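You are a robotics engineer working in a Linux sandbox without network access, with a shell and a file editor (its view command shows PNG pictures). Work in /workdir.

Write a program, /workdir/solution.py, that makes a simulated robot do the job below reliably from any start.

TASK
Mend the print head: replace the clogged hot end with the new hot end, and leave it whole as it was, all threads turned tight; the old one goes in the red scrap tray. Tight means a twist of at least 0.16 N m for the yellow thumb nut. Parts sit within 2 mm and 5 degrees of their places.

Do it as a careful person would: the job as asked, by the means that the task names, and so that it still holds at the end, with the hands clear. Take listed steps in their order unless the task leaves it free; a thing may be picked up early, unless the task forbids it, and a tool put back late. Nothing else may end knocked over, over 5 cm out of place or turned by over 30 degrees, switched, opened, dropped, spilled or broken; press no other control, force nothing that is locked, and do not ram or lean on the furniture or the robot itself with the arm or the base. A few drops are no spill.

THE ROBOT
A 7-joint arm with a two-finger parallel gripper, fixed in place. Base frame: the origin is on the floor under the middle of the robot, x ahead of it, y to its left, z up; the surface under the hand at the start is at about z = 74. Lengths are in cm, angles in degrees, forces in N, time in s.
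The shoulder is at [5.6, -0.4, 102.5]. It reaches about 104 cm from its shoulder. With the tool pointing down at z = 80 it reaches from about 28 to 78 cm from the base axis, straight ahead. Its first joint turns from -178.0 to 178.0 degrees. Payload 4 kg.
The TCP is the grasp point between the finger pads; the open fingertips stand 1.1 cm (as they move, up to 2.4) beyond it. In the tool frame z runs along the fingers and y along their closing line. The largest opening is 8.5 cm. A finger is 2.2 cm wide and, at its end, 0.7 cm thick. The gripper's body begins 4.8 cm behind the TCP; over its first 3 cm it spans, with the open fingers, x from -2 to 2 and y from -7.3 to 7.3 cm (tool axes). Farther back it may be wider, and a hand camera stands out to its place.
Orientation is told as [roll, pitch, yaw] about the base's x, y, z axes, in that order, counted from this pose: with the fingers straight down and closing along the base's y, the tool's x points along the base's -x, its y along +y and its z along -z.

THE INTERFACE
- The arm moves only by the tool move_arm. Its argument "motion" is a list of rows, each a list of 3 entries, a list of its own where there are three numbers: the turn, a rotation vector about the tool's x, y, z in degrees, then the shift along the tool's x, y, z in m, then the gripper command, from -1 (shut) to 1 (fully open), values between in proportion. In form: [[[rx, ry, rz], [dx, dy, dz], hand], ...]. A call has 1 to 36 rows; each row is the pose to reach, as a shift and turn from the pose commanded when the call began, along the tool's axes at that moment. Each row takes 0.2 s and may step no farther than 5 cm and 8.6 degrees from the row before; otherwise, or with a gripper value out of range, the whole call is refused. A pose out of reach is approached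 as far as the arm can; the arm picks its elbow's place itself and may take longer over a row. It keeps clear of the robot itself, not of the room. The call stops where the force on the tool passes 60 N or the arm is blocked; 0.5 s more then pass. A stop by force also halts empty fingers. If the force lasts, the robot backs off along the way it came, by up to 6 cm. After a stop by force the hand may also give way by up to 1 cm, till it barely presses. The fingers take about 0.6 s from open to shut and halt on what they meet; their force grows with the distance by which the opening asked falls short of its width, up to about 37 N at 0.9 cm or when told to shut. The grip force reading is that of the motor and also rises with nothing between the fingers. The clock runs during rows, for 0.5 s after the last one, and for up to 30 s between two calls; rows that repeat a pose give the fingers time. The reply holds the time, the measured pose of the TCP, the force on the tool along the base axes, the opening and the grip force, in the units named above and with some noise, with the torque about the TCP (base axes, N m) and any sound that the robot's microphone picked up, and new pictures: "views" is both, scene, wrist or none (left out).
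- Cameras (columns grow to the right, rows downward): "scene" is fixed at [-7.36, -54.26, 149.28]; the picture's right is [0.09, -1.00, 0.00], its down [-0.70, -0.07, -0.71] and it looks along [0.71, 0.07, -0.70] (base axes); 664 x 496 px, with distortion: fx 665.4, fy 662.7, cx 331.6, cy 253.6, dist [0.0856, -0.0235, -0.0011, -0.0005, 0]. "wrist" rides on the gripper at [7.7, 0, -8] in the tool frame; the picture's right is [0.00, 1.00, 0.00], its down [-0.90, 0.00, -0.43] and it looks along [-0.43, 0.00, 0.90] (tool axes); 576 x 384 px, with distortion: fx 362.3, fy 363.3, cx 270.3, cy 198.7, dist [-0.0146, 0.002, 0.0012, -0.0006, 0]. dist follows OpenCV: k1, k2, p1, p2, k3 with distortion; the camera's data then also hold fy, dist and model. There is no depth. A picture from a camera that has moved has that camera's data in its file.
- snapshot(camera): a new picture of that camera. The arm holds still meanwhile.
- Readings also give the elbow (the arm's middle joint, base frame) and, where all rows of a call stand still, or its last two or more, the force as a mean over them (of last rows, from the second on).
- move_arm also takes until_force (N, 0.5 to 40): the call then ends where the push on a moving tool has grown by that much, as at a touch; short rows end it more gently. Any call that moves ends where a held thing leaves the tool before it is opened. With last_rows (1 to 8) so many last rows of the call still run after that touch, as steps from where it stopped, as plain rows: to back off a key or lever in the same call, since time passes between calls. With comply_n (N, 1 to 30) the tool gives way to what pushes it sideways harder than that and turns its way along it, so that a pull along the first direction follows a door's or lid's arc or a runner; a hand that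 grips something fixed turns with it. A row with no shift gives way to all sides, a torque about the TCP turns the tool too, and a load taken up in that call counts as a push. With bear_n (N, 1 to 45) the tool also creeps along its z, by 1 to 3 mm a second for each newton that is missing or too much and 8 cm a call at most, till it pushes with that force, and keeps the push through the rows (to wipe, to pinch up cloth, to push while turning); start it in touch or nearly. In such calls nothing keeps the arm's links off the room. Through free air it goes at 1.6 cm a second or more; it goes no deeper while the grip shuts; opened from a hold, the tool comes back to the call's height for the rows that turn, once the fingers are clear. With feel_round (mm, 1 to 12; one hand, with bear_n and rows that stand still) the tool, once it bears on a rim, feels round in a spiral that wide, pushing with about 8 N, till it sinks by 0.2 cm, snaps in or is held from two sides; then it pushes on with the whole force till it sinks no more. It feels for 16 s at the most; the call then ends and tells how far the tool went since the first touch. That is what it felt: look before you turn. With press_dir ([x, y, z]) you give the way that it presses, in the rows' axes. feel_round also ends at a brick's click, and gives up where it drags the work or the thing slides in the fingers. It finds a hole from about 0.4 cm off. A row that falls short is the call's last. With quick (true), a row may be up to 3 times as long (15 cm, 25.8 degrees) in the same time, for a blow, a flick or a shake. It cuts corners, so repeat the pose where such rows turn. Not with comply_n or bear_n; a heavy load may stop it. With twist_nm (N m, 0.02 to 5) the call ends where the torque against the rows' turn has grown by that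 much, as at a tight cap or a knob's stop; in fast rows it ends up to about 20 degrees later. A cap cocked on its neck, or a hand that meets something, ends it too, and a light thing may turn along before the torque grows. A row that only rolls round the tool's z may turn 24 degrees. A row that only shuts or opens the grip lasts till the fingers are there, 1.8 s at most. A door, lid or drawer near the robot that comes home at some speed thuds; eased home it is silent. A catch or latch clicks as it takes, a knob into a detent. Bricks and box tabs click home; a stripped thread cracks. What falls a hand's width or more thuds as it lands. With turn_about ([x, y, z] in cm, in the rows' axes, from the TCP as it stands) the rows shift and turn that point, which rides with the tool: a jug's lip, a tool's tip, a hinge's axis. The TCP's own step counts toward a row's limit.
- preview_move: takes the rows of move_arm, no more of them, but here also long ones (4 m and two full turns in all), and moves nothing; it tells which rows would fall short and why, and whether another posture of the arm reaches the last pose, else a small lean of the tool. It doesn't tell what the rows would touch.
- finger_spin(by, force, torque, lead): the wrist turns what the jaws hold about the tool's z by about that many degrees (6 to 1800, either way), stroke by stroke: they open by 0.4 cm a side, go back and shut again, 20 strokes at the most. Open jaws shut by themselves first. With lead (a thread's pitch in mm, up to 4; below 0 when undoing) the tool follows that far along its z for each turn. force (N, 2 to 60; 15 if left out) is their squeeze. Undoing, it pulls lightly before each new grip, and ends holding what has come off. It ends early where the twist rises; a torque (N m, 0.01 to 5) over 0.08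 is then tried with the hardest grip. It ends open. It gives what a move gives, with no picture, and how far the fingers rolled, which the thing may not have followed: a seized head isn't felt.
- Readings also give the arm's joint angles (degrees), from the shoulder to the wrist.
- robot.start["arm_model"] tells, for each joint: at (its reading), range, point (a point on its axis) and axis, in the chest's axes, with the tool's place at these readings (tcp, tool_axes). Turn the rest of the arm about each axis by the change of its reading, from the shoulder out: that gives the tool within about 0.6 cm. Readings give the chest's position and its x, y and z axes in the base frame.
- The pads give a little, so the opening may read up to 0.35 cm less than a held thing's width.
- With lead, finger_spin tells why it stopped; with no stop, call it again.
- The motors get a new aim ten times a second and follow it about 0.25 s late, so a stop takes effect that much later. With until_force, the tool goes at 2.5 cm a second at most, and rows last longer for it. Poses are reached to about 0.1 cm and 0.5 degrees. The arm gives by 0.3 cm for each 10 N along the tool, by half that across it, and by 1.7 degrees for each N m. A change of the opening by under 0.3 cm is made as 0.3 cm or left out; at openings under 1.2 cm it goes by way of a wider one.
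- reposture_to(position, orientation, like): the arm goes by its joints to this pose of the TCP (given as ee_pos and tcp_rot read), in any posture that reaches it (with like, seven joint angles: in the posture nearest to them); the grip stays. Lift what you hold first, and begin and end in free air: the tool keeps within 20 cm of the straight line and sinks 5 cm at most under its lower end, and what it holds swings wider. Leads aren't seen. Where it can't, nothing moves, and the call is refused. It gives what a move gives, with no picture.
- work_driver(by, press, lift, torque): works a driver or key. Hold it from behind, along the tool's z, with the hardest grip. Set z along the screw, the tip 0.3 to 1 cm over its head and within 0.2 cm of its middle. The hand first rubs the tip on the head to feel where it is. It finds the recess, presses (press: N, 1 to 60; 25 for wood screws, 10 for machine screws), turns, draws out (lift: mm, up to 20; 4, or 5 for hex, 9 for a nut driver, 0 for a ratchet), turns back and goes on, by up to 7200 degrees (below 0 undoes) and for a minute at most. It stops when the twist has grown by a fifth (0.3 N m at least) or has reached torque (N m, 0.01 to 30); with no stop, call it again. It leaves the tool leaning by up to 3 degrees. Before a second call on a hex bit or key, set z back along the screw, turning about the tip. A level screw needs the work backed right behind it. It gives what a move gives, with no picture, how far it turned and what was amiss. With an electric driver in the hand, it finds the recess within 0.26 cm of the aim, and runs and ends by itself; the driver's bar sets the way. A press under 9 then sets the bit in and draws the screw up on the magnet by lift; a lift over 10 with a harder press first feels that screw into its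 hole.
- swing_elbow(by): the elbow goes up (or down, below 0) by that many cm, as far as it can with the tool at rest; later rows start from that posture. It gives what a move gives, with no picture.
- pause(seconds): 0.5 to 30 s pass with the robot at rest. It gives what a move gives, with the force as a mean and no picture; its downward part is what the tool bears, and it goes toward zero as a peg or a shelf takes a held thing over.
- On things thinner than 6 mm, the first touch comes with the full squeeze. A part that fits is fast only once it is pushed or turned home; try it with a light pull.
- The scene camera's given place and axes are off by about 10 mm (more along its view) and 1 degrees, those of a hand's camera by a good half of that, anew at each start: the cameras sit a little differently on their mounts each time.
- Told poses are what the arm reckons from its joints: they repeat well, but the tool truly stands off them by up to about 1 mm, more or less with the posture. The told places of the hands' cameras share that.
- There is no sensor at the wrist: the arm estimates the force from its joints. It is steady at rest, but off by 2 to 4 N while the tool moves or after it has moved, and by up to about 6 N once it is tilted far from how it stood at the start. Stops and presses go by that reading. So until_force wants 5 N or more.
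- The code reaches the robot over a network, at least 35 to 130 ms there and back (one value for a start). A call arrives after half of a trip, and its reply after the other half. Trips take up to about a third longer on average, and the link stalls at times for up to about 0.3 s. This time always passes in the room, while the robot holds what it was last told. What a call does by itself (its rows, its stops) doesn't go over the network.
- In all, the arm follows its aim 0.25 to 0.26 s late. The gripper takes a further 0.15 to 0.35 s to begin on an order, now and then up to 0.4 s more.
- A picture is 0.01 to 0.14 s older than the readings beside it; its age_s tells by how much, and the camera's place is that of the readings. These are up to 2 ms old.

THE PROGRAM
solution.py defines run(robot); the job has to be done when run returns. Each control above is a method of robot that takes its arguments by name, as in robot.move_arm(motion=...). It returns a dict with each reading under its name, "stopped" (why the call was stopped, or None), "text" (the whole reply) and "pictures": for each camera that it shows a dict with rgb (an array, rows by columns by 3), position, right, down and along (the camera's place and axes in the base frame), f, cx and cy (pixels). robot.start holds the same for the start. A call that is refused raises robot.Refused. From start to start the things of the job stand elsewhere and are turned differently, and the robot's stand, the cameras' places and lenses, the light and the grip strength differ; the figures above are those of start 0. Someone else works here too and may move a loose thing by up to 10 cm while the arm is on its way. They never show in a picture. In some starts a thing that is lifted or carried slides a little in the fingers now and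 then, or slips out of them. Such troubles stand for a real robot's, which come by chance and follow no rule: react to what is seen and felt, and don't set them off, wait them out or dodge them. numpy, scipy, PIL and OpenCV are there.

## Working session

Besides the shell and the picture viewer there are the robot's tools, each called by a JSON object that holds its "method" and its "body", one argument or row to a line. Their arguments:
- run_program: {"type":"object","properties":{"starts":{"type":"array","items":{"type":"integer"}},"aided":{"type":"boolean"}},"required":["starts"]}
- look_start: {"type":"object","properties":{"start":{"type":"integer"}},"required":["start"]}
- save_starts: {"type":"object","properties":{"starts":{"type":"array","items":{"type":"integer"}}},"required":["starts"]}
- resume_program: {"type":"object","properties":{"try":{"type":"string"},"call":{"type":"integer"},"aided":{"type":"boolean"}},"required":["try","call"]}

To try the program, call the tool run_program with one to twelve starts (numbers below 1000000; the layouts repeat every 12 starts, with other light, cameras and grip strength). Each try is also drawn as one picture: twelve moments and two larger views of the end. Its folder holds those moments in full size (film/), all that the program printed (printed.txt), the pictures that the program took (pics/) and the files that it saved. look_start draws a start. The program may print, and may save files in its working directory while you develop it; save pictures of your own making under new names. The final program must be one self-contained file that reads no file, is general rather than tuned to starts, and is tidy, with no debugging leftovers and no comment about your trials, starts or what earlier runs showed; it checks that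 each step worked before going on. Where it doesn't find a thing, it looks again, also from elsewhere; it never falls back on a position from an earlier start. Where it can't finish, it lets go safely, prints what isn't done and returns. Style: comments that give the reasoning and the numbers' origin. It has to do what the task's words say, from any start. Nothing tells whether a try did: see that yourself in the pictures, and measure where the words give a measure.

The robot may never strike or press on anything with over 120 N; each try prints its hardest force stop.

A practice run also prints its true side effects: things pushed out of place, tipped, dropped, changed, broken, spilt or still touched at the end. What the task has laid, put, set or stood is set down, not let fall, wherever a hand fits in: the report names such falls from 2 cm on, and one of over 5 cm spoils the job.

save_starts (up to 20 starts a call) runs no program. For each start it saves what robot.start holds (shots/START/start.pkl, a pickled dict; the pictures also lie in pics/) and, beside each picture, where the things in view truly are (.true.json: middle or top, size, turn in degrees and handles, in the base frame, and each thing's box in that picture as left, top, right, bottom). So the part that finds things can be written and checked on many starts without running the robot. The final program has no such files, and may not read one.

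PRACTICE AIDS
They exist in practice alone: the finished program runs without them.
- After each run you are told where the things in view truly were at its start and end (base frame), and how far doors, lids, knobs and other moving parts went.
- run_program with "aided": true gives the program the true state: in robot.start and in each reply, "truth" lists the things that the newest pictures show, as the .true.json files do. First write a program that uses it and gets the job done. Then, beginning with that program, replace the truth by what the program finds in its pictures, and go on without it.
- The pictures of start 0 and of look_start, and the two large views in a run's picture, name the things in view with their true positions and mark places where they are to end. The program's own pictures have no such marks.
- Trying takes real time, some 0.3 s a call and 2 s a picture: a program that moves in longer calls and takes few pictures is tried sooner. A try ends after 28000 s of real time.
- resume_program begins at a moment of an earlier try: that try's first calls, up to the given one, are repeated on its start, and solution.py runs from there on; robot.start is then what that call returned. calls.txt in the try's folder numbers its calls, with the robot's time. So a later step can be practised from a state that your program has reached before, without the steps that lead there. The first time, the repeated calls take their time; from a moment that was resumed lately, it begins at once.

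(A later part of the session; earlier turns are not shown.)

```bash
cd /workdir && cat dev/p5*.py
```

```text
# --------------------------------------------------------------------------------------
# Finding things.
# --------------------------------------------------------------------------------------

USUAL_BENCH = 74.0  # from the robot's data; only the first glance rests on it


def glimpse_heads(view):
    """Where teal, yellow and orange lie close together, the likeliest place first.

    The card's drawings have the same colours, but are smaller or lack the orange.
    """
    level = USUAL_BENCH + GRILLE_TOP
    others = [view.patches(name, level, 0.3) for name in ("yellow", "orange")]
    ranked = []
    for middle, area, _ in view.patches("teal", level, 4.0):
        near = [sum(a for m, a, _ in found if np.linalg.norm(m - middle) < 6.5) for found in others]
        ranked.append((min(area, 20.0) * min(near[0], 12.0) * min(near[1] + 0.5, 12.0), middle))
    return [middle for score, middle in sorted(ranked, key=lambda item: -item[0]) if score > 0]


def spot_head(view, outward):
    """The whole head's pose in a picture from above, with its x nearer to the bearing outward.

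    The two nuts give the diagonal, and their known distance gives the depth.
    """
    level = USUAL_BENCH + GRILLE_TOP + 1.0
    eye = view.pose[:3, 3]
    nuts = [patch.middle for patch in view.patches("yellow", level, 2.0) if patch.area < 16]
    grilles = [patch.middle for patch in view.patches("teal", level, 5.0)]
    best, best_share = None, 0.6
    for a, b in ((a, b) for i, a in enumerate(nuts) for b in nuts[:i]):
        middle, span = (a + b) / 2, np.linalg.norm(a - b)
        if not 3.5 < span < 9 or not any(np.linalg.norm(m - middle) < span / 3 for m in grilles):
            continue
        yaw = outward + wrap(np.degrees(np.arctan2(a[1] - b[1], a[0] - b[0])) + 45 - outward, 180)
        scale = np.linalg.norm(np.subtract(*STUDS)) / span
        guesses = [frame(*(eye + (middle - eye) * scale * k - [0, 0, GRILLE_TOP + 1.0]), yaw + turn)
                   for k in (0.96, 0.98, 1, 1.02, 1.04) for turn in (-4, -2, 0, 2, 4)]
        guess, _ = search_pose(view, whole_head_edges, guesses, 0.45, 0.09)
        pose, share = fit_pose([view], whole_head_edges, guess, [0.3, 0.3, 0.6, 1.5, 1.5, 2], reaches=(4, 3, 2))
        if share > best_share:
            best, best_share = pose, share
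    return best


def solve_mount(sightings, mount, head):
    """The camera's place on the hand and the head's pose that agree with all sightings.

    A sighting is (hand in the base frame, camera in the head's frame). Also returns the
    largest disagreement left, in cm at the grille.
    """
    top = frame(z=GRILLE_TOP)

    def unpack(x):
        return mount @ screw_motion(x[:6]), head @ frame(*x[6:])

    def gaps(x):
        new_mount, new_head = unpack(x)
        return np.array([six_of(inv(new_head @ top) @ hand @ new_mount @ inv(camera) @ top)
                         for hand, camera in sightings])

    def residuals(x):
        # A sighting is good to 0.02 cm and 0.1 degrees; the told mount to 0.6 cm and 0.7 degrees.
        return np.r_[(gaps(x) / [0.02, 0.02, 0.02, 0.1, 0.1, 0.1]).ravel(), x[:3] / 0.6, x[3:6] / 0.7]

    x = least_squares(residuals, np.zeros(10), method="lm").x
    return *unpack(x), np.linalg.norm(gaps(x)[:, :3], axis=1).max()


def follow_patch(views, part, patch):
    """Where the lines of sight to a patch of the first picture meet, and its outline in each."""
    eye = views[0].pose[:3, 3]
    sight = (eye - patch.middle) / (eye[2] - patch.middle[2])
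    points = patch.middle + np.outer(np.arange(-1.5, 11, 0.1), sight)  # up to the studs' tops and more
    others = [view.patches(part.colour, patch.middle[2], part.areas[0]) for view in views[1:]]
    if not all(others):
        return None, None
    gaps = [np.linalg.norm(view.pixels(points)[:, None] - view.pixels([p.middle for p in found]), axis=2)
            for view, found in zip(views[1:], others)]
    worst = np.max([gap.min(1) for gap in gaps], axis=0)
    best = np.argmin(sum(gap.min(1) ** 2 for gap in gaps))
    if worst[best] > 20:  # pixels, about 1 cm
        return None, None
    return points[best], [patch.outline] + [found[gap[best].argmin()].outline for gap, found in zip(gaps, others)]


def level_guess(view, part, point):
    """The best fitting level, face-up pose with the part's patch at point."""
    yaws = yaw_of(part.pose) + np.arange(-part.period / 2, part.period / 2, 4)
    guesses = [frame(*point, yaw) @ frame(*-part.patch) for yaw in yaws]
    if isinstance(part, HotEnd):  # the sock alone looks the same both ways; the steel tells which
        steel, axis = np.uint8(view.paint("steel")), np.outer(np.linspace(-1.1, 2.4, 15), [1, 0, 0])
        guesses = [g for g in guesses if view.sample(view.pixels(carry(g, axis)).round(), steel).mean() > 0.6]
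    return search_pose(view, part.model, guesses, 0.6, 0.1)[0] if guesses else None


def hull_pose(views, outlines, part, point, bench):
    """The pose in which the part's hull fills its outlines, however it lies; good to 0.15 cm or so.

    Outlines are compared by how far they reach in 24 directions, which leaves holes aside.
    """
    reach = np.array([(outline[:, 0] @ BEARINGS.T).max(0) + 0.5 for outline in outlines])
    hull = part.hull - part.patch

    def gaps(points):
        return np.stack([(view.pixels(points) @ BEARINGS.T).max(-2) for view in views], -2) - reach

    def residuals(change, start):
        points = carry(start @ screw_motion(change * [0.1, 0.1, 0.1, 3, 3, 3]), hull)
        over = points[:, 2].min() - bench  # it can't sink in, and is likely to rest on the bench
        return np.r_[softened(gaps(points), 1.5).ravel(), 30 * min(over, 0), softened(15 * over, 2)]

    attitudes = Rotation.random(600, random_state=0).as_matrix()
    costs = (softened(gaps(point + hull @ attitudes.transpose(0, 2, 1)), 3) ** 2).sum((1, 2))
    fits = []
    for attitude in attitudes[np.argsort(costs)[:16]]:
        start = frame(*point)
        start[:3, :3] = attitude
        fit = least_squares(residuals, np.zeros(6), args=(start,), method="lm", max_nfev=250)
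        fits.append((fit.cost, start @ screw_motion(fit.x * [0.1, 0.1, 0.1, 3, 3, 3])))
    pose = min(fits, key=lambda fit: fit[0])[1]
    note('hull', part.name, np.percentile(abs(gaps(carry(pose, hull))), [50, 70, 90]), np.sort([f[0] for f in fits])[[0, 3, 7]])
    return pose @ frame(*-part.patch) if np.percentile(abs(gaps(carry(pose, hull))), 70) < 3.5 else None


def leaning_hot_end(views, part, point, bench):
    """The best pose of a hot end that leans or lies on something, and the share of edges that fit."""
    level, fits = level_guess(views[-1], part, point), [(None, 0.0)]
    for angle in (-24, -12, 0, 12, 24) if level is not None else ():
        guess = level @ frame(*part.patch) @ pitched(angle) @ frame(*-part.patch)
        pose, share = fit_pose(views, part.model, guess, [0.4, 0.4, 0.4, 0, 8, 6], reaches=(8, 5, 3, 2))
        if abs(pose[2, 0]) > 0.12 or pose[2, 3] > bench + FIN_RADIUS + 0.4:
            fits.append((pose, share))
    return max(fits, key=lambda fit: fit[1])


def spot_part(views, part, patch, bench):
    """The pose of the part behind a patch in the first picture, or None; the others are close-ups.

    Also tells whether it lies flat and face up on the bench, where the pose is good to 0.05 cm.
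    """
    point, outlines = follow_patch(views, part, patch)
    if point is None:
        return None, False
    resting = bench - part.hull[:, 2].min()
    pose, share = level_guess(views[-1], part, np.r_[point[:2], resting + part.patch[2]]), 0.0
    if pose is not None:
        pose, share = fit_pose(views[1:], part.model, pose, [0.3, 0.3, 0.3, 0, 0, 4])
        note('flat', part.name, share, pose[2, 3] - resting, point[2] - resting - part.patch[2])
        if abs(pose[2, 3] - resting) > 0.2:  # the knob of a nut on its head lies 0.4 cm lower
            share = 0.0
        pose[2, 3] = resting
    if isinstance(part, HotEnd):
        leaning, its_share = leaning_hot_end(views[1:], part, point, bench)
        note('leaning', its_share)
        if its_share > max(share + 0.08, 0.55):  # lying flat is the likelier
            return leaning, False
        return (pose, True) if share > 0.55 else (None, False)
    if share > 0.55:
        return pose, True
    pose = hull_pose(views, outlines, part, point, bench)
    if pose is not None and isinstance(part, Layer):
        # Its hull is the same eight ways round. Flat on the bench, its face would have shown if it
        # were up; otherwise it is taken to have turned as little as may be.
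        ways = [pose @ frame(*part.patch, turn) @ pitched(flip) @ frame(*-part.patch)
                for turn in range(0, 360, 90) for flip in (0, 180)]
        if abs(pose[2, 2]) > 0.995 and carry(pose, part.patch)[2] < resting + part.patch[2] + 0.2:
            ways = [way for way in ways if way[2, 2] < 0]
        pose = max(ways, key=lambda way: np.trace(way[:3, :3].T @ part.pose[:3, :3]) + 2 * way[2, 2] * part.pose[2, 2])
    return pose, False


def spot_tray(view, bench):
    """The scrap tray's pose, with x across it, from its red outline at the rim's height."""
    mask = cv2.morphologyEx(view.paint("red").astype(np.uint8), cv2.MORPH_CLOSE, np.ones((9, 9)))
    for outline in cv2.findContours(mask, cv2.RETR_EXTERNAL, cv2.CHAIN_APPROX_NONE)[0]:
        if len(outline) > 50:
            middle, (a, b), yaw = cv2.minAreaRect(view.on_level(outline, bench + TRAY_RIM)[:, :2].astype(np.float32))
            note('tray', a, b)
            if abs(min(a, b) - TRAY_SIZE[0]) < 1.3 and abs(max(a, b) - TRAY_SIZE[1]) < 1.3:
                return frame(*middle, bench, yaw if a < b else yaw + 90)
    return None


def spot_card(view, head):
    """The card's foot as a pose (x pointing under the card) and its two ends along y, or None."""
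    bench = head[2, 3]
    white = cv2.morphologyEx(view.paint("white").astype(np.uint8), cv2.MORPH_CLOSE, np.ones((5, 5)))
    outlines = [o for o in cv2.findContours(white, cv2.RETR_EXTERNAL, cv2.CHAIN_APPROX_NONE)[0] if len(o) > 60]
    best, longest = None, 8.0  # nothing else that is white has so long a straight edge
    for outline in outlines:
        points = view.on_level(outline, bench)[view.shows(outline[:, 0].astype(float))]
        if len(points) < 40:
            continue
        for turn in np.arange(-35, 35.1, 1.0):
            foot = head @ frame(yaw=turn)
            x, y, _ = carry(inv(foot), points).T
            on = y[x < x.min() + 0.35]
            if np.ptp(on) > longest and len(on) > 5 * np.ptp(on):
                best, longest = (foot @ frame(x.min()), y.min(), y.max()), np.ptp(on)
    return best


class Ground:
    """How high things stand on the bench, as far as the given pictures tell.

    blocks are upright boxes in the head's frame; spared are solids that are to be overlooked.
    """

    def __init__(self, head, blocks, cards, views, spared=()):
        self.head, self.blocks, self.cards, self.views = head, blocks, cards, views
        self.bare = [np.uint8(view.paint("bench")) | view.mask_of(spared) for view in views]
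        self.tall = [np.uint8(view.paint("red") | view.paint("orange")) for view in views]

    def heights(self, points):
        feet = np.c_[points[:, :2], np.full(len(points), self.head[2, 3])]
        heights = np.full(len(points), 3.3)  # the tray's rim and the shroud; also what wasn't seen
        for view, bare, tall in zip(self.views, self.bare, self.tall):
            uv = view.pixels(feet).round()
            seen = np.where(view.sample(uv, bare) > 0, 0, np.where(view.sample(uv, tall) > 0, 3.3, 1.4))
            heights = np.where(view.shows(uv), np.minimum(heights, seen), heights)
        local = carry(inv(self.head), feet)[:, :2]
        heights[abs(local).max(1) < PLATE_HALF] = 0
        for corners in self.blocks:
            over = ((local > corners.min(0)[:2]) & (local < corners.max(0)[:2])).all(1)
            heights = np.maximum(heights, over * corners[:, 2].max())
        for foot, right, left in self.cards:
            x, y, _ = carry(inv(foot), feet).T
            heights = np.maximum(heights, np.minimum(x + 0.5, 14) * CARD_SLOPE * ((y > right - 2) & (y < left + 2)))
        return heights

    def overlap(self, points):
        """How deep each point is in something that stands on the bench."""
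        heights = self.heights(points)
        return np.maximum(self.head[2, 3] + heights + 0.1 - points[:, 2], 0) * (heights > 0)
```

```bash
cd /workdir && cat dev/p6*.py; cat dev/t_all.py; cat dev/off.py; cat /tmp/n3.py; cat /tmp/n4.py
```

```text
# --------------------------------------------------------------------------------------
# The job.
# --------------------------------------------------------------------------------------


TRAVEL = 13.5  # the TCP's height over the bench at which anything held clears the nuts by 1 cm
NUDGES = ((0, 0), (0, 0), (0.07, 0), (-0.07, 0), (0, 0.07), (0, -0.07), (0.13, 0), (-0.13, 0), (0, 0.13), (0, -0.13))
STROKE = 270.0  # a turn of the wrist that keeps its joint 40 degrees off both limits
STROKE_LEAD = PITCH * STROKE / 360
THREAD_START = 0.5  # how high over the grille a nut rests on its stud before it is turned


class Repair:
    def __init__(self, robot):
        self.robot = robot
        self.arm = Arm(robot)
        self.head = None
        self.cards = []
        self.held = None  # the pose of the part in the fingers, in the hand's frame
        self.nuts = [thumb_nut(x, y) for x, y in STUDS]
        self.layers = [flat_part("fan grille", grille_edges, "teal", 6.1, 0.8, 0.17),
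                       flat_part("cooling fan", fan_edges, "black", 5.1, 1.0, 0.2),
                       flat_part("fan shroud", shroud_edges, "orange", 2.0, 3.1, 1.5)]
        self.old = hot_end("clogged hot end", old_hot_end_edges, "steel", (0.6, 0, 0), (1.5, 12))
        self.new = hot_end("new hot end", hot_end_edges, "blue", (-2.4, 0, 0), (0.8, 4))

    @property
    def bench(self):
        return self.head[2, 3]

    # ---- getting one's bearings ----

    def lookout(self, point, height=27.0):
        """A hand pose from which the camera looks nearly straight down on a point of the bench.

        The 20 degree lean undoes most of the camera's slant and keeps the hand back from the card.
        """
        pose = frame(*point[:2], point[2] + height, self.arm.bearing(point) + 180) @ frame(x=5)
        return self.arm.within_reach(self.arm.leaned(pose, 20))

    def find_head(self):
        """Takes a hint from the scene camera and makes sure of it from above."""
        arm = self.arm
        arm.grip(FULL_OPENING)
        high = max(arm.pose[2, 3], USUAL_BENCH + 32)  # the card's top is 27 cm over the bench
        hints = glimpse_heads(View(self.robot.start["pictures"]["scene"]))[:1]
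        sweep = [carry(frame(*arm.shoulder, turn), [58, 0, 0]) for turn in (0, -35, -70, 35)]
        for attempt in range(8):
            if not hints:
                if not sweep:
                    break
                hints = [sweep.pop(0)]
            point = np.r_[hints.pop(0)[:2], USUAL_BENCH]
            arm.unwind(self.lookout(point, high - USUAL_BENCH))
            view = arm.look()
            head = spot_head(view, arm.bearing(point))
            if head is not None:
                self.head = upright(head)
                return
            if attempt % 2 == 0:  # the arm has moved, so the scene camera may now see more
                hints = (glimpse_heads(arm.look_from_afar()) + glimpse_heads(view))[:1]
        raise Trouble("the print head wasn't found")

    def calibrate(self):
        """Finds the camera's true place on the hand, and with it the head's, to about 0.02 cm.

        Turns about the head fix the camera's offset from the tool's axis; shifts fix its twist.
        """
        arm = self.arm
        stations = [(-7, 0, 22, 180), (-1, 5, 16, 180), (-1, -5, 16, 180), (0, 0, 12.5, 180),
                    (0, 0, 12.5, 80), (0, 0, 12.5, 280)]
        told_mount, sightings = arm.mount, []
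        for x, y, z, yaw in stations:
            arm.glide(arm.within_reach(self.head @ frame(x, y, z, yaw)))
            view = arm.look()
            seen = spot_head(view, yaw_of(self.head))
            if seen is None:
                continue
            seen, _ = fit_pose([view], whole_head_edges, seen, [1, 1, 1, 5, 5, 5], reaches=(2, 2))
            sightings.append((view.hand, inv(seen) @ view.pose))
            arm.mount, self.head, gap = solve_mount(sightings, told_mount, self.head)
        if len(sightings) < 5 or gap > 0.12:
            raise Trouble("the hand's camera couldn't be calibrated on the head")

    def feel_height(self):
        """Touches a nut's top with shut fingers: pictures can't tell the camera's height on the hand."""
        arm = self.arm
        top = self.head @ frame(*STUDS[0], GRILLE_TOP + NUT_HEIGHT + tip_drop(0), 180)
        arm.glide(frame(z=2.5) @ top)
        arm.grip(0)
        level = self.lower_until_touch(frame(z=-2.5) @ top)
        if level is None:
            raise Trouble("the head isn't at the height at which it was seen")
        error = frame(z=level - top[2, 3])
        self.head = error @ self.head
        arm.mount = error @ arm.mount
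        arm.rise(level + 2)

    def lower_until_touch(self, limit, stride=0.2):
        """Lowers the hand until something bears it; returns the TCP's height there, or None.

        The force reading can trip on the arm's own friction, so a touch only counts where
        the hand then fails to follow another 0.25 cm (about 5 N).
        """
        arm = self.arm
        for _ in range(8):
            arrived = arm.move(limit, stride, until_force=8)
            before = arm.pose[2, 3]
            if arrived and before - limit[2, 3] < 0.15:
                return None
            arm.move(frame(z=before - 0.25 - arm.aim[2, 3]) @ arm.aim, 0.13)
            if arm.pose[2, 3] - arm.aim[2, 3] > 0.13:
                level = arm.pose[2, 3]
                arm.move(frame(z=level - arm.aim[2, 3]) @ arm.aim)
                return level
        return None


    # ---- moving and handling ----

    def check_grip(self):
        if self.held is not None and not self.arm.holds():
            self.held = None
            raise Slipped

    def go(self, goal):
        """Travels to goal over the top of everything but the card."""
        for _ in range(3):
            arrived = self.arm.travel(goal, self.bench + TRAVEL, 4.0 if self.held is None else 2.5)
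            self.check_grip()
            if arrived:
                return
        raise Trouble("the arm is stopped on its way")

    def survey(self, point, height=27.0):
        self.go(self.lookout(np.r_[point[:2], self.bench], height))
        if self.held is None:
            self.arm.grip(FULL_OPENING)  # out of the picture
        view = self.arm.look()
        card = spot_card(view, self.head)
        if card is not None:
            self.cards = self.cards[-5:] + [card]
        return view

    def free_spot(self, part):
        """A pose for the part on bare bench in front of the head, with room for the fingers."""
        half = abs(part.corners).max(0) + [2.5, 3.3, 0]
        room = np.array([(x, y, 0) for x in np.linspace(-1, 1, 25) for y in np.linspace(-1, 1, 25)]) * half
        places = sorted(((x, y) for x in range(-12, -30, -1) for y in range(-24, 25, 2)),
                        key=lambda place: np.hypot(place[0] + 10, place[1]))
        views = []
        for side in (0, 14, -14):
            views.append(self.survey(carry(self.head, [-20, side, 0])))
            ground = Ground(self.head, views, self.cards)
            for x, y in places:
                spot = self.head @ frame(x, y, -part.corners[:, 2].min())
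                if np.count_nonzero(ground.heights(carry(spot, room))) < 3:  # a scratch may darken a sample
                    return spot
        raise Trouble(f"there is no room to lay the {part.name} down")

    def close_on(self, part, pose, hard=False):
        """Squeezes with about 22 N (0.45 cm under the width), or as hard as the fingers can."""
        self.arm.grip(0 if hard else part.width - 0.45)
        self.held = inv(self.arm.pose) @ pose
        self.check_grip()

    def let_go(self, part):
        self.arm.grip(part.width + 1.3)
        self.held = None

    def measure_hold(self, part):
        """Sees how the part sits in the fingers. The pads fix its y, roll and yaw; the rest can slide."""
        view = self.arm.look()
        self.check_grip()
        pose, share = fit_pose([view], part.model, view.hand @ self.held, [0.2, 0.1, 0.1, 1, 3, 1.5])
        note('hold', part.name, share, six_of(inv(view.hand @ self.held) @ pose), six_of(part.hold @ inv(view.hand) @ pose))
        self.held = inv(view.hand) @ pose
        if part.rolls:  # its roll means nothing, so it is counted from the fingers
            roll = np.degrees(np.arctan2(self.held[2, 1], self.held[2, 2]))
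            self.held = self.held @ screw_motion([0, 0, 0, -roll, 0, 0])
        if part in self.nuts:  # and any lobe is as good as another
            self.held = self.held @ frame(yaw=-45 * round(yaw_of(part.hold @ self.held) / 45))

    def set_down(self, part, spot):
        """Lowers the part until the bench (or the tray) bears it, and lets go."""
        arm = self.arm
        hand = arm.within_reach(spot @ inv(self.held), self.held[:3, 3])
        self.go(frame(z=2.0) @ hand)
        level = self.lower_until_touch(frame(z=-1.0) @ hand)
        self.check_grip()
        note('set down', part.name, None if level is None else level - hand[2, 3])
        self.let_go(part)
        part.pose = spot
        arm.move(arm.aim @ frame(z=4), 2.0)

    # ---- taking the head apart ----

    def nut_grasp(self, nut, roll):
        """The hand's pose on a nut on its stud, over two lobes a side, with the wrist near roll."""
        pose = nut.pose @ nut.hold
        return pose @ frame(yaw=45 * round((roll - self.arm.roll_of(pose)) / 45))

    def comes_along(self):
        """Pulls with about 6 N and tells whether the held part follows."""
        arm = self.arm
        start, before = arm.aim.copy(), arm.pose[2, 3]
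        arm.move(frame(z=0.28) @ start)
        note('pull', arm.pose[2, 3] - before, arm.force)
        if arm.pose[2, 3] - before > 0.17:
            return True
        arm.move(start)
        return False

    def see_nut(self, nut):
        """Looks how a nut's lobes stand on its stud; returns its height over the grille, if it is there."""
        seat = self.head @ nut.seat
        self.go(frame(z=4) @ seat @ nut.hold)
        view = self.arm.look()
        guess, _ = search_pose(view, nut_edges, [seat @ frame(yaw=yaw) for yaw in range(0, 45, 3)], 0.1, 0.05)
        seen, share = fit_pose([view], nut_edges, guess, [0.1, 0.1, 0.1, 0, 0, 5], reaches=(3, 2))
        note('nut', share, six_of(inv(seat) @ seen))
        nut.pose = seat @ frame(yaw=yaw_of(inv(seat) @ seen))
        return seen[2, 3] - seat[2, 3] if share > 0.55 else None

    def unscrew(self, nut):
        arm = self.arm
        nut.spot = self.free_spot(nut)
        self.see_nut(nut)
        self.let_go(nut)
        grasp = self.nut_grasp(nut, -STROKE / 2)
        arm.glide(frame(z=3) @ grasp)
        arm.settle(grasp)
        for stroke in range(14):
            self.close_on(nut, arm.pose @ inv(nut.hold), hard=stroke == 0)
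            arm.roll(STROKE, STROKE_LEAD)
            note('stroke', stroke, arm.width, arm.force, arm.reply['joint angles'][6])
            if stroke >= 4 and self.comes_along():
                break
            self.let_go(nut)
            arm.roll(-STROKE)
            grasp = frame(z=STROKE_LEAD) @ grasp
            arm.glide(grasp)
        else:
            raise Trouble("a thumb nut doesn't come off")
        self.held = inv(nut.hold)
        arm.rise(self.bench + TRAVEL, 1.5)
        arm.unwind(frame(z=self.bench + TRAVEL - grasp[2, 3]) @ grasp @ frame(yaw=STROKE / 2))
        self.measure_hold(nut)
        self.set_down(nut, nut.spot)

    def lift_off(self, part):
        arm = self.arm
        spot = self.free_spot(part)
        seat = self.head @ part.seat
        self.let_go(part)
        self.go(frame(z=3.5) @ seat @ part.hold)
        view = arm.look()
        part.pose, share = fit_pose([view], part.model, seat, [0.1, 0.1, 0.1, 0, 0, 1])
        note('on head', part.name, share, six_of(inv(seat) @ part.pose))
        arm.settle(seat @ part.hold)
        self.close_on(part, seat)
        arm.move(frame(z=self.bench + STUD_TOP + 1 - seat[2, 3]) @ arm.aim, 0.8)
        self.measure_hold(part)
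        self.set_down(part, spot)

    def scrap_old(self):
        arm, part = self.arm, self.old
        tray = spot_tray(self.survey(carry(self.head, [2, 24, 0])), self.bench)
        tray = tray @ frame(yaw=180 * round(yaw_of(inv(tray) @ self.head) / 180))
        seat = self.head @ part.seat
        arm.grip(3.3)
        self.go(frame(z=5) @ seat @ part.hold)
        view = arm.look()
        seen, share = fit_pose([view], part.model, seat, [0.1, 0.1, 0.1, 0, 1, 1])
        note('on head', part.name, share, six_of(inv(seat) @ seen))
        arm.settle(seat @ part.hold)
        self.close_on(part, seat, hard=True)
        arm.move(frame(z=1.8) @ arm.aim, 0.3)
        note('pull', arm.pose[2, 3] - arm.aim[2, 3], arm.force, arm.reply['stopped'])
        arm.rise(self.bench + TRAVEL, 1.5)
        self.measure_hold(part)
        self.set_down(part, tray @ frame(-0.5, 0, TRAY_FLOOR + FIN_RADIUS))

    # ---- picking parts up from the bench ----

    def locate(self, part):
        """Finds a loose part anew and returns the pictures that show it."""
        near = self.head @ frame(0, -16) if part.pose is None else part.pose
        ring = [(0, -16), (0, 14), (-20, 0), (-18, -26), (-18, 26), (0, -38)]
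        for place in [near[:3, 3]] + [carry(self.head, [x, y, 0]) for x, y in ring]:
            wide = self.survey(place)
            pose = spot_part(wide, part, self.bench, near)
            if pose is None:
                continue
            aside = frame(*pose[:3, 3], self.arm.bearing(pose[:3, 3]))
            views = [self.survey(carry(aside, [0, y, 0]), 14.0) for y in (-4, 4)]
            pose = spot_part(views[-1], part, self.bench, pose)
            if pose is not None:
                part.pose, share = tilted_pose(views, part, pose)
                note('located', part.name, share, six_of(inv(self.head) @ part.pose))
                if share > 0.55:
                    return [wide] + views
        raise Trouble(f"the {part.name} wasn't found")

    def grasps(self, part):
        """Hand poses on the part as it lies, the most wanted first, with the opening for each."""
        arm = self.arm
        shifts = (0, -0.6, 0.6, -1.2, 1.2) if part.rolls else (0,)
        turns = sorted(range(-180, 180, 180 if part.rolls else min(part.period, 90)), key=abs)
        for room, higher, shift in itertools.product((1.2, 0.7), (0, 0.3), shifts):
            for turn in turns:
                middle = part.pose @ frame(shift, yaw=turn)
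                plumb = frame(*middle[:3, 3], yaw_of(middle)) @ frame(z=higher) @ part.hold
                hand = arm.within_reach(plumb, inv(part.hold)[:3, 3])
                across = np.cross(middle[:3, 0], hand[:3, 2])
                hand[:3, 1] = across / np.linalg.norm(across)
                hand[:3, 0] = np.cross(hand[:3, 1], hand[:3, 2])
                if abs(arm.roll_of(hand)) < 150:
                    yield hand, part.width + room

    def pick(self, part):
        """Takes the part from where it lies; False where the fingers didn't get round it."""
        arm = self.arm
        views = self.locate(part)
        ground = Ground(self.head, views, self.cards, [carry(part.pose, part.corners)])
        ranked = [(min(ground.clearance(carry(hand, hand_points(opening))), 0.1), -n, hand, opening)
                  for n, (hand, opening) in enumerate(self.grasps(part))]
        clearance, n, hand, opening = max(ranked, key=lambda grasp: grasp[:2])
        note('grasp', part.name, clearance, n, opening, six_of(part.hold @ inv(hand) @ part.pose), arm.roll_of(hand))
        if clearance < -1.5:
            raise Trouble(f"the hand has no room to take the {part.name}")
        self.go(frame(z=self.bench + TRAVEL - hand[2, 3]) @ hand @ frame(z=1))
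        arm.grip(opening)
        self.go(hand @ frame(z=4.5))
        seen, share = fit_pose([arm.look()], part.model, part.pose, [0.2, 0.2, 0, 0, 0, 2])
        note('last look', share, six_of(inv(part.pose) @ seen))
        if share < 0.5:  # it has been moved meanwhile
            return False
        hand, part.pose = seen @ inv(part.pose) @ hand, seen
        arm.settle(hand @ frame(z=2.3))
        level = self.lower_until_touch(hand, 0.4)
        note('down', level, six_of(inv(hand) @ arm.pose))
        if level is not None and level - hand[2, 3] > 0.5:
            arm.move(arm.aim @ frame(z=4), 2.0)
            return False
        self.close_on(part, part.pose, hard=part.rolls)
        arm.move(arm.aim @ frame(z=3), 1.0)
        self.measure_hold(part)
        return True

    def sits_well(self, part):
        """Whether the part sits in the fingers so that it can be put in."""
        error = abs(six_of(part.hold @ self.held))
        return (error < [0.25, 0.2, 0.25, 3, 4, 5]).all()

    def fetch(self, part):
        """Gets the part into the fingers as it has to sit; if need be by way of a free spot."""
        for _ in range(6):
            part.spot = self.free_spot(part)
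            if self.pick(part):
                if self.sits_well(part):
                    return
                self.set_down(part, part.spot)
        raise Trouble(f"the {part.name} can't be taken up properly")

    # ---- putting the head together ----

    def lower_in(self, part, seat, mouth):
        """Lowers the held part to a seat that it enters mouth cm higher up; False if it won't go.

        Groove and holes leave 0.06 cm of play, so after a miss it tries that far to each side.
        """
        arm = self.arm
        self.go(frame(z=mouth + 0.9) @ seat @ inv(self.held))
        for x, y in NUDGES:
            self.measure_hold(part)
            if not self.sits_well(part):
                return False
            hand = seat @ frame(x, y) @ inv(self.held)
            arm.settle(frame(z=mouth + 0.35) @ hand, 0.03)
            level = self.lower_until_touch(frame(z=-0.6) @ hand)
            self.check_grip()
            note('in', part.name, None if level is None else level - hand[2, 3], six_of(inv(hand) @ arm.pose), arm.force)
            if level is not None and abs(level - hand[2, 3]) < 0.13:
                return True
            arm.move(frame(z=mouth + 0.9) @ hand, 1.0)
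        return False

    def is_seated(self, part):
        """Looks whether the part, let go, is within 0.15 cm and 3 degrees of its place."""
        seat = self.head @ part.seat
        self.arm.move(frame(z=5.0) @ seat @ part.hold, 2.0)
        part.pose, share = fit_pose([self.arm.look()], part.model, seat, [0.2, 0.2, 0.2, 0 if part.rolls else 2, 2, 3])
        error = six_of(inv(seat) @ part.pose)
        note('seated', part.name, share, error)
        return share > 0.55 and np.linalg.norm(error[:3]) < 0.15 and np.linalg.norm(error[3:]) < 3

    def put_in(self, part):
        mouth = 1.2 if part.rolls else STUD_TOP - part.seat[2, 3]
        for _ in range(5):
            try:
                self.fetch(part)
                if self.lower_in(part, self.head @ part.seat, mouth):
                    self.let_go(part)
                    self.is_seated(part)
                    return
                self.set_down(part, part.spot)
            except Slipped:
                note('SLIPPED', part.name)
        raise Trouble(f"the {part.name} won't go into its place")

    def start_thread(self, nut, top):
        """Sets the held nut on its stud and gives it one stroke; True if a pull shows it has caught."""
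        arm = self.arm
        for _ in range(3):
            if not self.lower_in(nut, top, 0.25):
                return False
            arm.move(frame(z=-0.12) @ arm.aim)  # about 3 N
            arm.roll_about(self.held, -STROKE, -STROKE_LEAD)
            arm.move(frame(z=0.12) @ arm.aim)
            if not self.comes_along():
                return True
            arm.move(frame(z=1.5) @ arm.aim, 0.5)
            arm.roll(STROKE)
        return False

    def screw_on(self, nut):
        arm = self.arm
        seat = self.head @ nut.seat
        top = seat @ frame(z=THREAD_START, yaw=STROKE / 2 - arm.roll_of(seat @ nut.hold))
        for _ in range(5):
            try:
                self.fetch(nut)
                if self.start_thread(nut, top):
                    break
                self.set_down(nut, nut.spot)
            except Slipped:
                note('SLIPPED', nut.name)
        else:
            raise Trouble("a thumb nut doesn't take its thread")
        for stroke in range(1, 8):  # of the 8.5 or so that bring it down
            self.let_go(nut)
            arm.roll(STROKE)
            arm.glide(frame(z=-stroke * STROKE_LEAD) @ top @ nut.hold)
            self.close_on(nut, arm.pose @ inv(nut.hold))
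            arm.roll(-STROKE, -STROKE_LEAD)
            note('stroke', stroke, arm.width, arm.force, arm.reply['joint angles'][6])
        self.let_go(nut)
        nut.pose = seat @ frame(yaw=yaw_of(inv(seat) @ top))
        arm.roll(STROKE / 2)
        for torque in (0.3, 0.3, 0.24, 0.2):
            arm.glide(self.nut_grasp(nut, 0))
            if arm.spin_tight(torque):
                break
        else:
            raise Trouble("a thumb nut doesn't come tight")
        arm.move(frame(z=3) @ arm.aim, 2.0)
        self.see_nut(nut)

    def mend(self):
        self.find_head()
        self.calibrate()
        self.feel_height()
        note(checkpoint(self, 'cal'))
        for k, nut in enumerate(self.nuts):
            self.unscrew(nut)
            note(checkpoint(self, f'nut{k}'))
        for k, part in enumerate(self.layers):
            self.lift_off(part)
            note(checkpoint(self, f'layer{k}'))
        self.scrap_old()
        note(checkpoint(self, 'old'))
        for k, part in enumerate([self.new] + self.layers[::-1]):
            self.put_in(part)
            note(checkpoint(self, f'back{k}'))
        for k, nut in enumerate(self.nuts):
            self.screw_on(nut)
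            note(checkpoint(self, f'tight{k}'))
        self.survey(self.head[:3, 3])
def run(robot):
    robot = Spy(robot); job = Repair(robot); arm = job.arm
    try:
        job.mend(); print('done')
    except Exception as e:
        traceback.print_exc(file=sys.stdout); note('FAILED', repr(e))
        arm.look(); arm.look_from_afar()
        if job.head is not None:
            job.held = None; job.survey(carry(job.head, [-8, 0, 0]))
    finally: dump(job)
import sys; sys.path.insert(0,'/workdir/dev')
from sheet import *
import os
np.set_printoptions(suppress=True,linewidth=200,precision=3)
exec(''.join(open('/workdir/dev/'+f).read() for f in sorted(os.listdir('/workdir/dev')) if f[0]=='p' and f[1].isdigit()))
def draw(v,model,pose,s=2,im=None,col=(255,0,255)):
    if im is None: im=cv2.resize((np.clip(v.rgb,0,1)*255).astype(np.uint8),None,fx=s,fy=s,interpolation=cv2.INTER_CUBIC)
    rim=model(carry(inv(pose),v.pose[:3,3]))
    for u in v.pixels(carry(pose,rim[:,:3])): cv2.circle(im,tuple(((u+0.5)*s-0.5).round().astype(int).tolist()),1,col,-1)
    return im
def around(im,v,pose,s,half=300,p=(0,0,0)):
    u=v.pixels(carry(pose,np.array([p],float)))[0]*s
    return cv2.getRectSubPix(im,(2*half,2*half),(float(round(u[0]))+.5,float(round(u[1]))+.5))
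def sfm(views,poses,mk,g,doubt,solids=lambda p:(),reaches=(6,4,2,2),gp=3.0):
    """fit geometry g and per-view poses"""
    g=np.array(g,float); n=len(g); poses=list(poses); doubt=np.array(doubt,float)
    for reach in reaches:
        M=[]
        for v,p in zip(views,poses):
            eye=carry(inv(p),v.pose[:3,3]); rim=mk(g)(eye)
            tagged=lambda e,rim=rim: np.c_[rim,np.arange(len(rim))]
            m=match_edges(v,tagged,p,reach,v.hidden|v.mask_of(solids(p)))
            J=[]
            for k in range(n):
                g2=g.copy(); g2[k]+=1e-5; r2=mk(g2)(eye)
                d=(r2[:,:3]-rim[:,:3])/1e-5 if len(r2)==len(rim) else 0*rim[:,:3]; d[abs(d)>50]=0
                J.append(d[m[0][:,13].astype(int)])
            M.append((m,np.array(J)))
        def f(x):
            out=[]
            for i,(v,p,(m,J)) in enumerate(zip(views,poses,M)):
                rim=m[0].copy(); rim[:,:3]+=np.tensordot(x[:n],J,1)
                out.append(softened(misses(v,(rim,)+m[1:],p@screw_motion(x[n+6*i:n+6*i+6]*doubt)),reach/4))
            return np.concatenate(out+[x[:n]*gp,x[n:]*0.3])
        r=least_squares(f,np.zeros(n+6*len(views)),method='lm',max_nfev=3000); x=r.x
        g=g+x[:n]; poses=[p@screw_motion(x[n+6*i:n+6*i+6]*doubt) for i,p in enumerate(poses)]
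    print('g',g,'med',np.median(abs(r.fun)),'n',len(r.fun))
    return g,poses
def hand_of(r):
    T=np.eye(4); T[:3,:3]=Rotation.from_euler('xyz',r['tcp_rot'],degrees=True).as_matrix(); T[:3,3]=r['ee_pos']; return T
def views_of(run,cam='wrist',name='log.pkl'):
    d=pickle.load(open(f'/workdir/runs/{run}/{name}','rb')); out=[]
    for n,(tag,kw,r) in enumerate(d['log']):
        p=(r.get('pictures') or {}).get(cam)
        if p is None: continue
        if cam=='wrist':
            h=hand_of(r); v=View(p,h@d['mount']); v.hand=h; v.hidden=v.mask_of([carry(h,b) for b in finger_boxes(r['gripper_width'])])
        else: v=View(p)
        v.tag=tag; v.n=n; v.r=r; out.append(v)
    return out,d
def u8(v): return (np.clip(v.rgb,0,1)*255).astype(np.uint8)
def note(*a): print('   ',*[np.round(x,2) if isinstance(x,(float,np.floating,np.ndarray)) else x for x in a])
exec(open('/workdir/dev/off.py').read())
import time
def parts(): return {'grille':Layer("grille","teal",grille_edges,6.1,.8,.17,90),'cooling':Layer("fan","black",fan_edges,5.1,1.,.2,90),'shroud':Layer("shroud","orange",shroud_edges,2,3.1,1.5,360),'nut':Nut(0,0),'new':HotEnd('new','blue',hot_end_edges)}
msgs=[]
def note(*a): msgs.append(' '.join(str(np.round(x,2)) if isinstance(x,(float,np.floating,np.ndarray)) else str(x) for x in a))
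for s in map(int,sys.argv[1:]):
    V,d=views_of(f'018_start{s}'); H=d['head']; bench=H[2,3]
    loc={}
    for l in open(f'runs/018_start{s}/notes.txt'):
        if ' located ' in l: loc[int(l[1:l.index(']')])]=l
    for i,v in enumerate(V):
        n=v.tag.split()[0]
        if not n.isdigit() or int(n) not in loc: continue
        l=loc[int(n)]; key=[k for k in parts() if k in l][0]; part=parts()[key]
        six=np.array(l[l.rindex('[')+1:l.rindex(']')].split(),float); old=H@screw_motion(six); part.pose=upright(old)
        views=V[i-2:i+1]
        P=sorted(views[0].patches(part.colour,bench+1,part.areas[0]),key=lambda p:np.linalg.norm(p.middle-carry(old,part.patch)))
        msgs.clear(); t=time.time(); pose,flat=spot_part(views,part,P[0],bench)
        print(s,n,'a%.1f'%P[0].area,flat,None if pose is None else np.round(six_of(inv(old)@pose),1 if not flat else 2)[[0,1,2,4,5]] if flat or key=='new' else (np.round(carry(inv(old),carry(pose,part.patch)),2),round(lean_of(pose))),'|'.join(msgs),'%.1fs'%(time.time()-t))
exec(open('/tmp/n3.py').read().split('for s in map')[0])
E=[]
for s in range(12):
    V,d=views_of(f'018_start{s}'); H=d['head']; bench=H[2,3]
    loc={int(l[1:l.index(']')]):l for l in open(f'runs/018_start{s}/notes.txt') if ' located ' in l}
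    for i,v in enumerate(V):
        n=v.tag.split()[0]
        if not n.isdigit() or int(n) not in loc: continue
        l=loc[int(n)]; key=[k for k in parts() if k in l][0]; part=parts()[key]
        if key not in('nut','new') or (s==4 and int(n)>540): continue
        six=np.array(l[l.rindex('[')+1:l.rindex(']')].split(),float); old=H@screw_motion(six); part.pose=upright(old)
        views=V[i-2:i+1]
        P=sorted(views[0].patches(part.colour,bench+1,part.areas[0]),key=lambda p:np.linalg.norm(p.middle-carry(old,part.patch)))
        msgs.clear(); pose,flat=spot_part(views,part,P[0],bench)
        t=min([t for t in v.r['truth'] if key in t['name']],key=lambda t:np.linalg.norm(t['centre']-old[:3,3]))
        if key=='nut': E.append([wrap(yaw_of(p)-t['yaw'],45) for p in(old,pose)])
        elif not flat or abs(old[2,0])>.05 or '0.6' in msgs[0][:13] or '0.7' in msgs[0][:13]: print(s,n,flat,[ (round(carry(p,[-.3,0,0])[2]-bench,2),round(np.degrees(np.arcsin(p[2,0])),1)) for p in (old,pose)],'true z',round(t['centre'][2]-74,1),t['tilt'],msgs)
print(np.round(np.array(E).T,0))
V,d=views_of('018_start3'); v=[v for v in V if v.tag.startswith('280 ')][0]; V2,d=views_of('018_start8'); w=[v for v in V2 if v.tag.startswith('266 ')][0]
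V3,d=views_of('018_start2'); g=[v for v in V3 if v.tag.startswith('423 ')][0]
V4,d=views_of('018_start2'); o=[v for v in V3 if 'scrap_old/look' in v.tag][0]; m=u8(o); m[o.paint('burnt')]=(0,255,255)
sheet([u8(v),u8(w),u8(g),m],'/tmp/a.png',2,1,['3','8','2','burnt'])
```

```bash
cd /workdir && ls dev runs | head -80 && grep -n "def tilted_pose" -A28 /tmp/dev_018/p5_find.py && grep -n "def spot_part" -A28 /tmp/dev_018/p5_find.py; cat dev/sub.py dev/show.py dev/calls.py dev/track.py
```

```text
dev:
build.sh
calls.py
geo.py
hooks.py
lib0.py
off.py
p1_geom.py
p2_vision.py
p3_models.py
p4_arm.py
p5_find.py
p6_job.py
sheet.py
show.py
sub.py
t_all.py
t_asm.py
t_dis.py
t_nut.py
t_nut2.py
t_nut3.py
t_phase1.py
track.py

runs:
002_start7
003_start7
004_start7
005_start7
006_start7
007_start7
008_start7
009_start7
010_start12
010_start13
010_start14
010_start15
010_start16
010_start17
010_start18
010_start19
010_start20
010_start21
010_start22
010_start23
011_start14
011_start15
011_start20
011_start22
012_start14
013_start14
014_start14
015_start14
016_start14
017_start14
018_start0
018_start1
018_start10
018_start11
018_start2
018_start3
018_start4
018_start5
018_start6
018_start7
018_start8
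018_start9
95:def tilted_pose(views, part, flat):
96-    """A part's pose from two pictures, where it may lean on something, and the share that fits."""
97-    roll = 0 if part.rolls else 4
98-    fits = [fit_pose(views, part.model, flat, [0.3, 0.3, 0.03, 0, 0, 4])]
99-    for angle in (-24, -12, 12, 24):
100-        guess = frame(z=1.3 * abs(np.sin(np.radians(angle)))) @ flat @ screw_motion([0, 0, 0, 0, angle, 0])
101-        pose, share = fit_pose(views, part.model, guess, [0.4, 0.4, 0.4, roll, 8, 6], reaches=(8, 5, 3, 2))
102-        if abs(pose[2, 0]) > 0.12 or lean_of(pose) > 8 and not part.rolls:
103-            fits.append((pose, share - 0.08))  # lying flat is the likelier
104-    return max(fits, key=lambda fit: fit[1])
105-
106-
107-def spot_tray(view, bench):
108-    """The scrap tray's pose, with x across it, from its red outline at the rim's height."""
109-    mask = cv2.morphologyEx(view.paint("red").astype(np.uint8), cv2.MORPH_CLOSE, np.ones((9, 9)))
110-    for outline in cv2.findContours(mask, cv2.RETR_EXTERNAL, cv2.CHAIN_APPROX_NONE)[0]:
111-        if len(outline) > 50:
112-            middle, (a, b), yaw = cv2.minAreaRect(view.on_level(outline, bench + TRAY_RIM)[:, :2].astype(np.float32))
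113-            note('tray', a, b)
114-            if abs(min(a, b) - TRAY_SIZE[0]) < 1.3 and abs(max(a, b) - TRAY_SIZE[1]) < 1.3:
115-                return frame(*middle, bench, yaw if a < b else yaw + 90)
116-    return None
117-
118-
119-def spot_card(view, head):
120-    """The card's foot as a pose (x pointing under the card) and its two ends along y, or None."""
121-    bench = head[2, 3]
122-    white = cv2.morphologyEx(view.paint("white").astype(np.uint8), cv2.MORPH_CLOSE, np.ones((5, 5)))
123-    outlines = [o for o in cv2.findContours(white, cv2.RETR_EXTERNAL, cv2.CHAIN_APPROX_NONE)[0] if len(o) > 60]
73:def spot_part(view, part, level, near):
74-    """The pose of a part that lies on a level, as one picture shows it; the one next to near."""
75-    height = level - part.corners[:, 2].min()
76-    patches = view.patches(part.colour, height + part.patch[2], part.area[0])
77-    for middle, area in sorted(patches, key=lambda patch: np.linalg.norm(patch[0] - near[:3, 3]))[:5]:
78-        if area > part.area[1]:
79-            continue
80-        yaws = yaw_of(near) + np.arange(-part.period / 2, part.period / 2, 4)
81-        guesses = [frame(*middle[:2], height, yaw) @ frame(-part.patch[0]) for yaw in yaws]
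82-        if part.rolls:  # the sock alone looks the same both ways; the steel body tells which
83-            steel, axis = np.uint8(view.paint("steel")), np.outer(np.linspace(-1.1, 2.4, 15), [1, 0, 0])
84-            guesses = [g for g in guesses if view.sample(view.pixels(carry(g, axis)).round(), steel).mean() > 0.6]
85-            if not guesses:
86-                continue
87-        guess, score = search_pose(view, part.model, guesses, 0.6, 0.1)
88-        pose, share = fit_pose([view], part.model, guess, [0.3, 0.3, 0.03, 0, 0, 4], reaches=(4, 3, 2))
89-        note('spot', part.name, area, score, share)
90-        if share > 0.55:
91-            return pose
92-    return None
93-
94-
95-def tilted_pose(views, part, flat):
96-    """A part's pose from two pictures, where it may lean on something, and the share that fits."""
97-    roll = 0 if part.rolls else 4
98-    fits = [fit_pose(views, part.model, flat, [0.3, 0.3, 0.03, 0, 0, 4])]
99-    for angle in (-24, -12, 12, 24):
100-        guess = frame(z=1.3 * abs(np.sin(np.radians(angle)))) @ flat @ screw_motion([0, 0, 0, 0, angle, 0])
101-        pose, share = fit_pose(views, part.model, guess, [0.4, 0.4, 0.4, roll, 8, 6], reaches=(8, 5, 3, 2))
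def sub(f,a,b):
    s=open('/workdir/dev/'+f).read(); assert s.count(a)==1,(f,a,s.count(a)); open('/workdir/dev/'+f,'w').write(s.replace(a,b))
# show.py RUN [filter] [last n] [cols] [scale]: contact sheet of wrist pictures
exec(open('/workdir/dev/off.py').read())
a=sys.argv[1:]+[None]*5
V,d=views_of(a[0]); V=[v for v in V if (a[1] or '') in v.tag]
if a[2]: V=eval('V['+a[2]+']')
sheet([u8(v) for v in V],'/tmp/a.png',int(a[3] or 3),float(a[4] or 1),[v.tag.replace('/look/send:move_arm','')[:50] for v in V])
exec(open('/workdir/dev/off.py').read())
d=pickle.load(open(f'/workdir/runs/{sys.argv[1]}/log.pkl','rb')); a,b=int(sys.argv[2]),int(sys.argv[3])
for tag,kw,r in d['log'][1:]:
    if a<=int(tag.split()[0])<=b and 'ee_pos' in r:
        s=six_of(inv(d['head'])@hand_of(r)@frame(yaw=180))
        print(tag.replace('/send:move_arm','')[:48].ljust(48),r['t'],np.round(s[:3],2),np.round(s[3:],1),'F',r['wrist_force'],'Tz',r['torque'][2],'w',r['gripper_width'],r['finger_force'],(r['stopped'] or '')[:70])
# track.py RUN [name]: true moves of the things, in the head frame
exec(open('/workdir/dev/off.py').read())
d=pickle.load(open(f'/workdir/runs/{sys.argv[1]}/log.pkl','rb')); last={}
for tag,kw,r in d['log']:
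    cnt={}
    if not r.get('pictures'): continue
    for t in r.get('truth') or []:
        if 'centre' not in t or (len(sys.argv)>2 and sys.argv[2] not in t['name']): continue
        p=carry(inv(d['head']),t['centre']); key=t['name']
        seen=last.setdefault(key,[])
        if not any(np.linalg.norm(p-q)<0.35 for q in seen[-3:]):
            seen.append(p); print(tag.split()[0],tag.split('/')[-3:-1],key,np.round(p,1),'yaw',round(wrap(t['yaw']+90-yaw_of(d['head']))),'tilt',t['tilt'])
```

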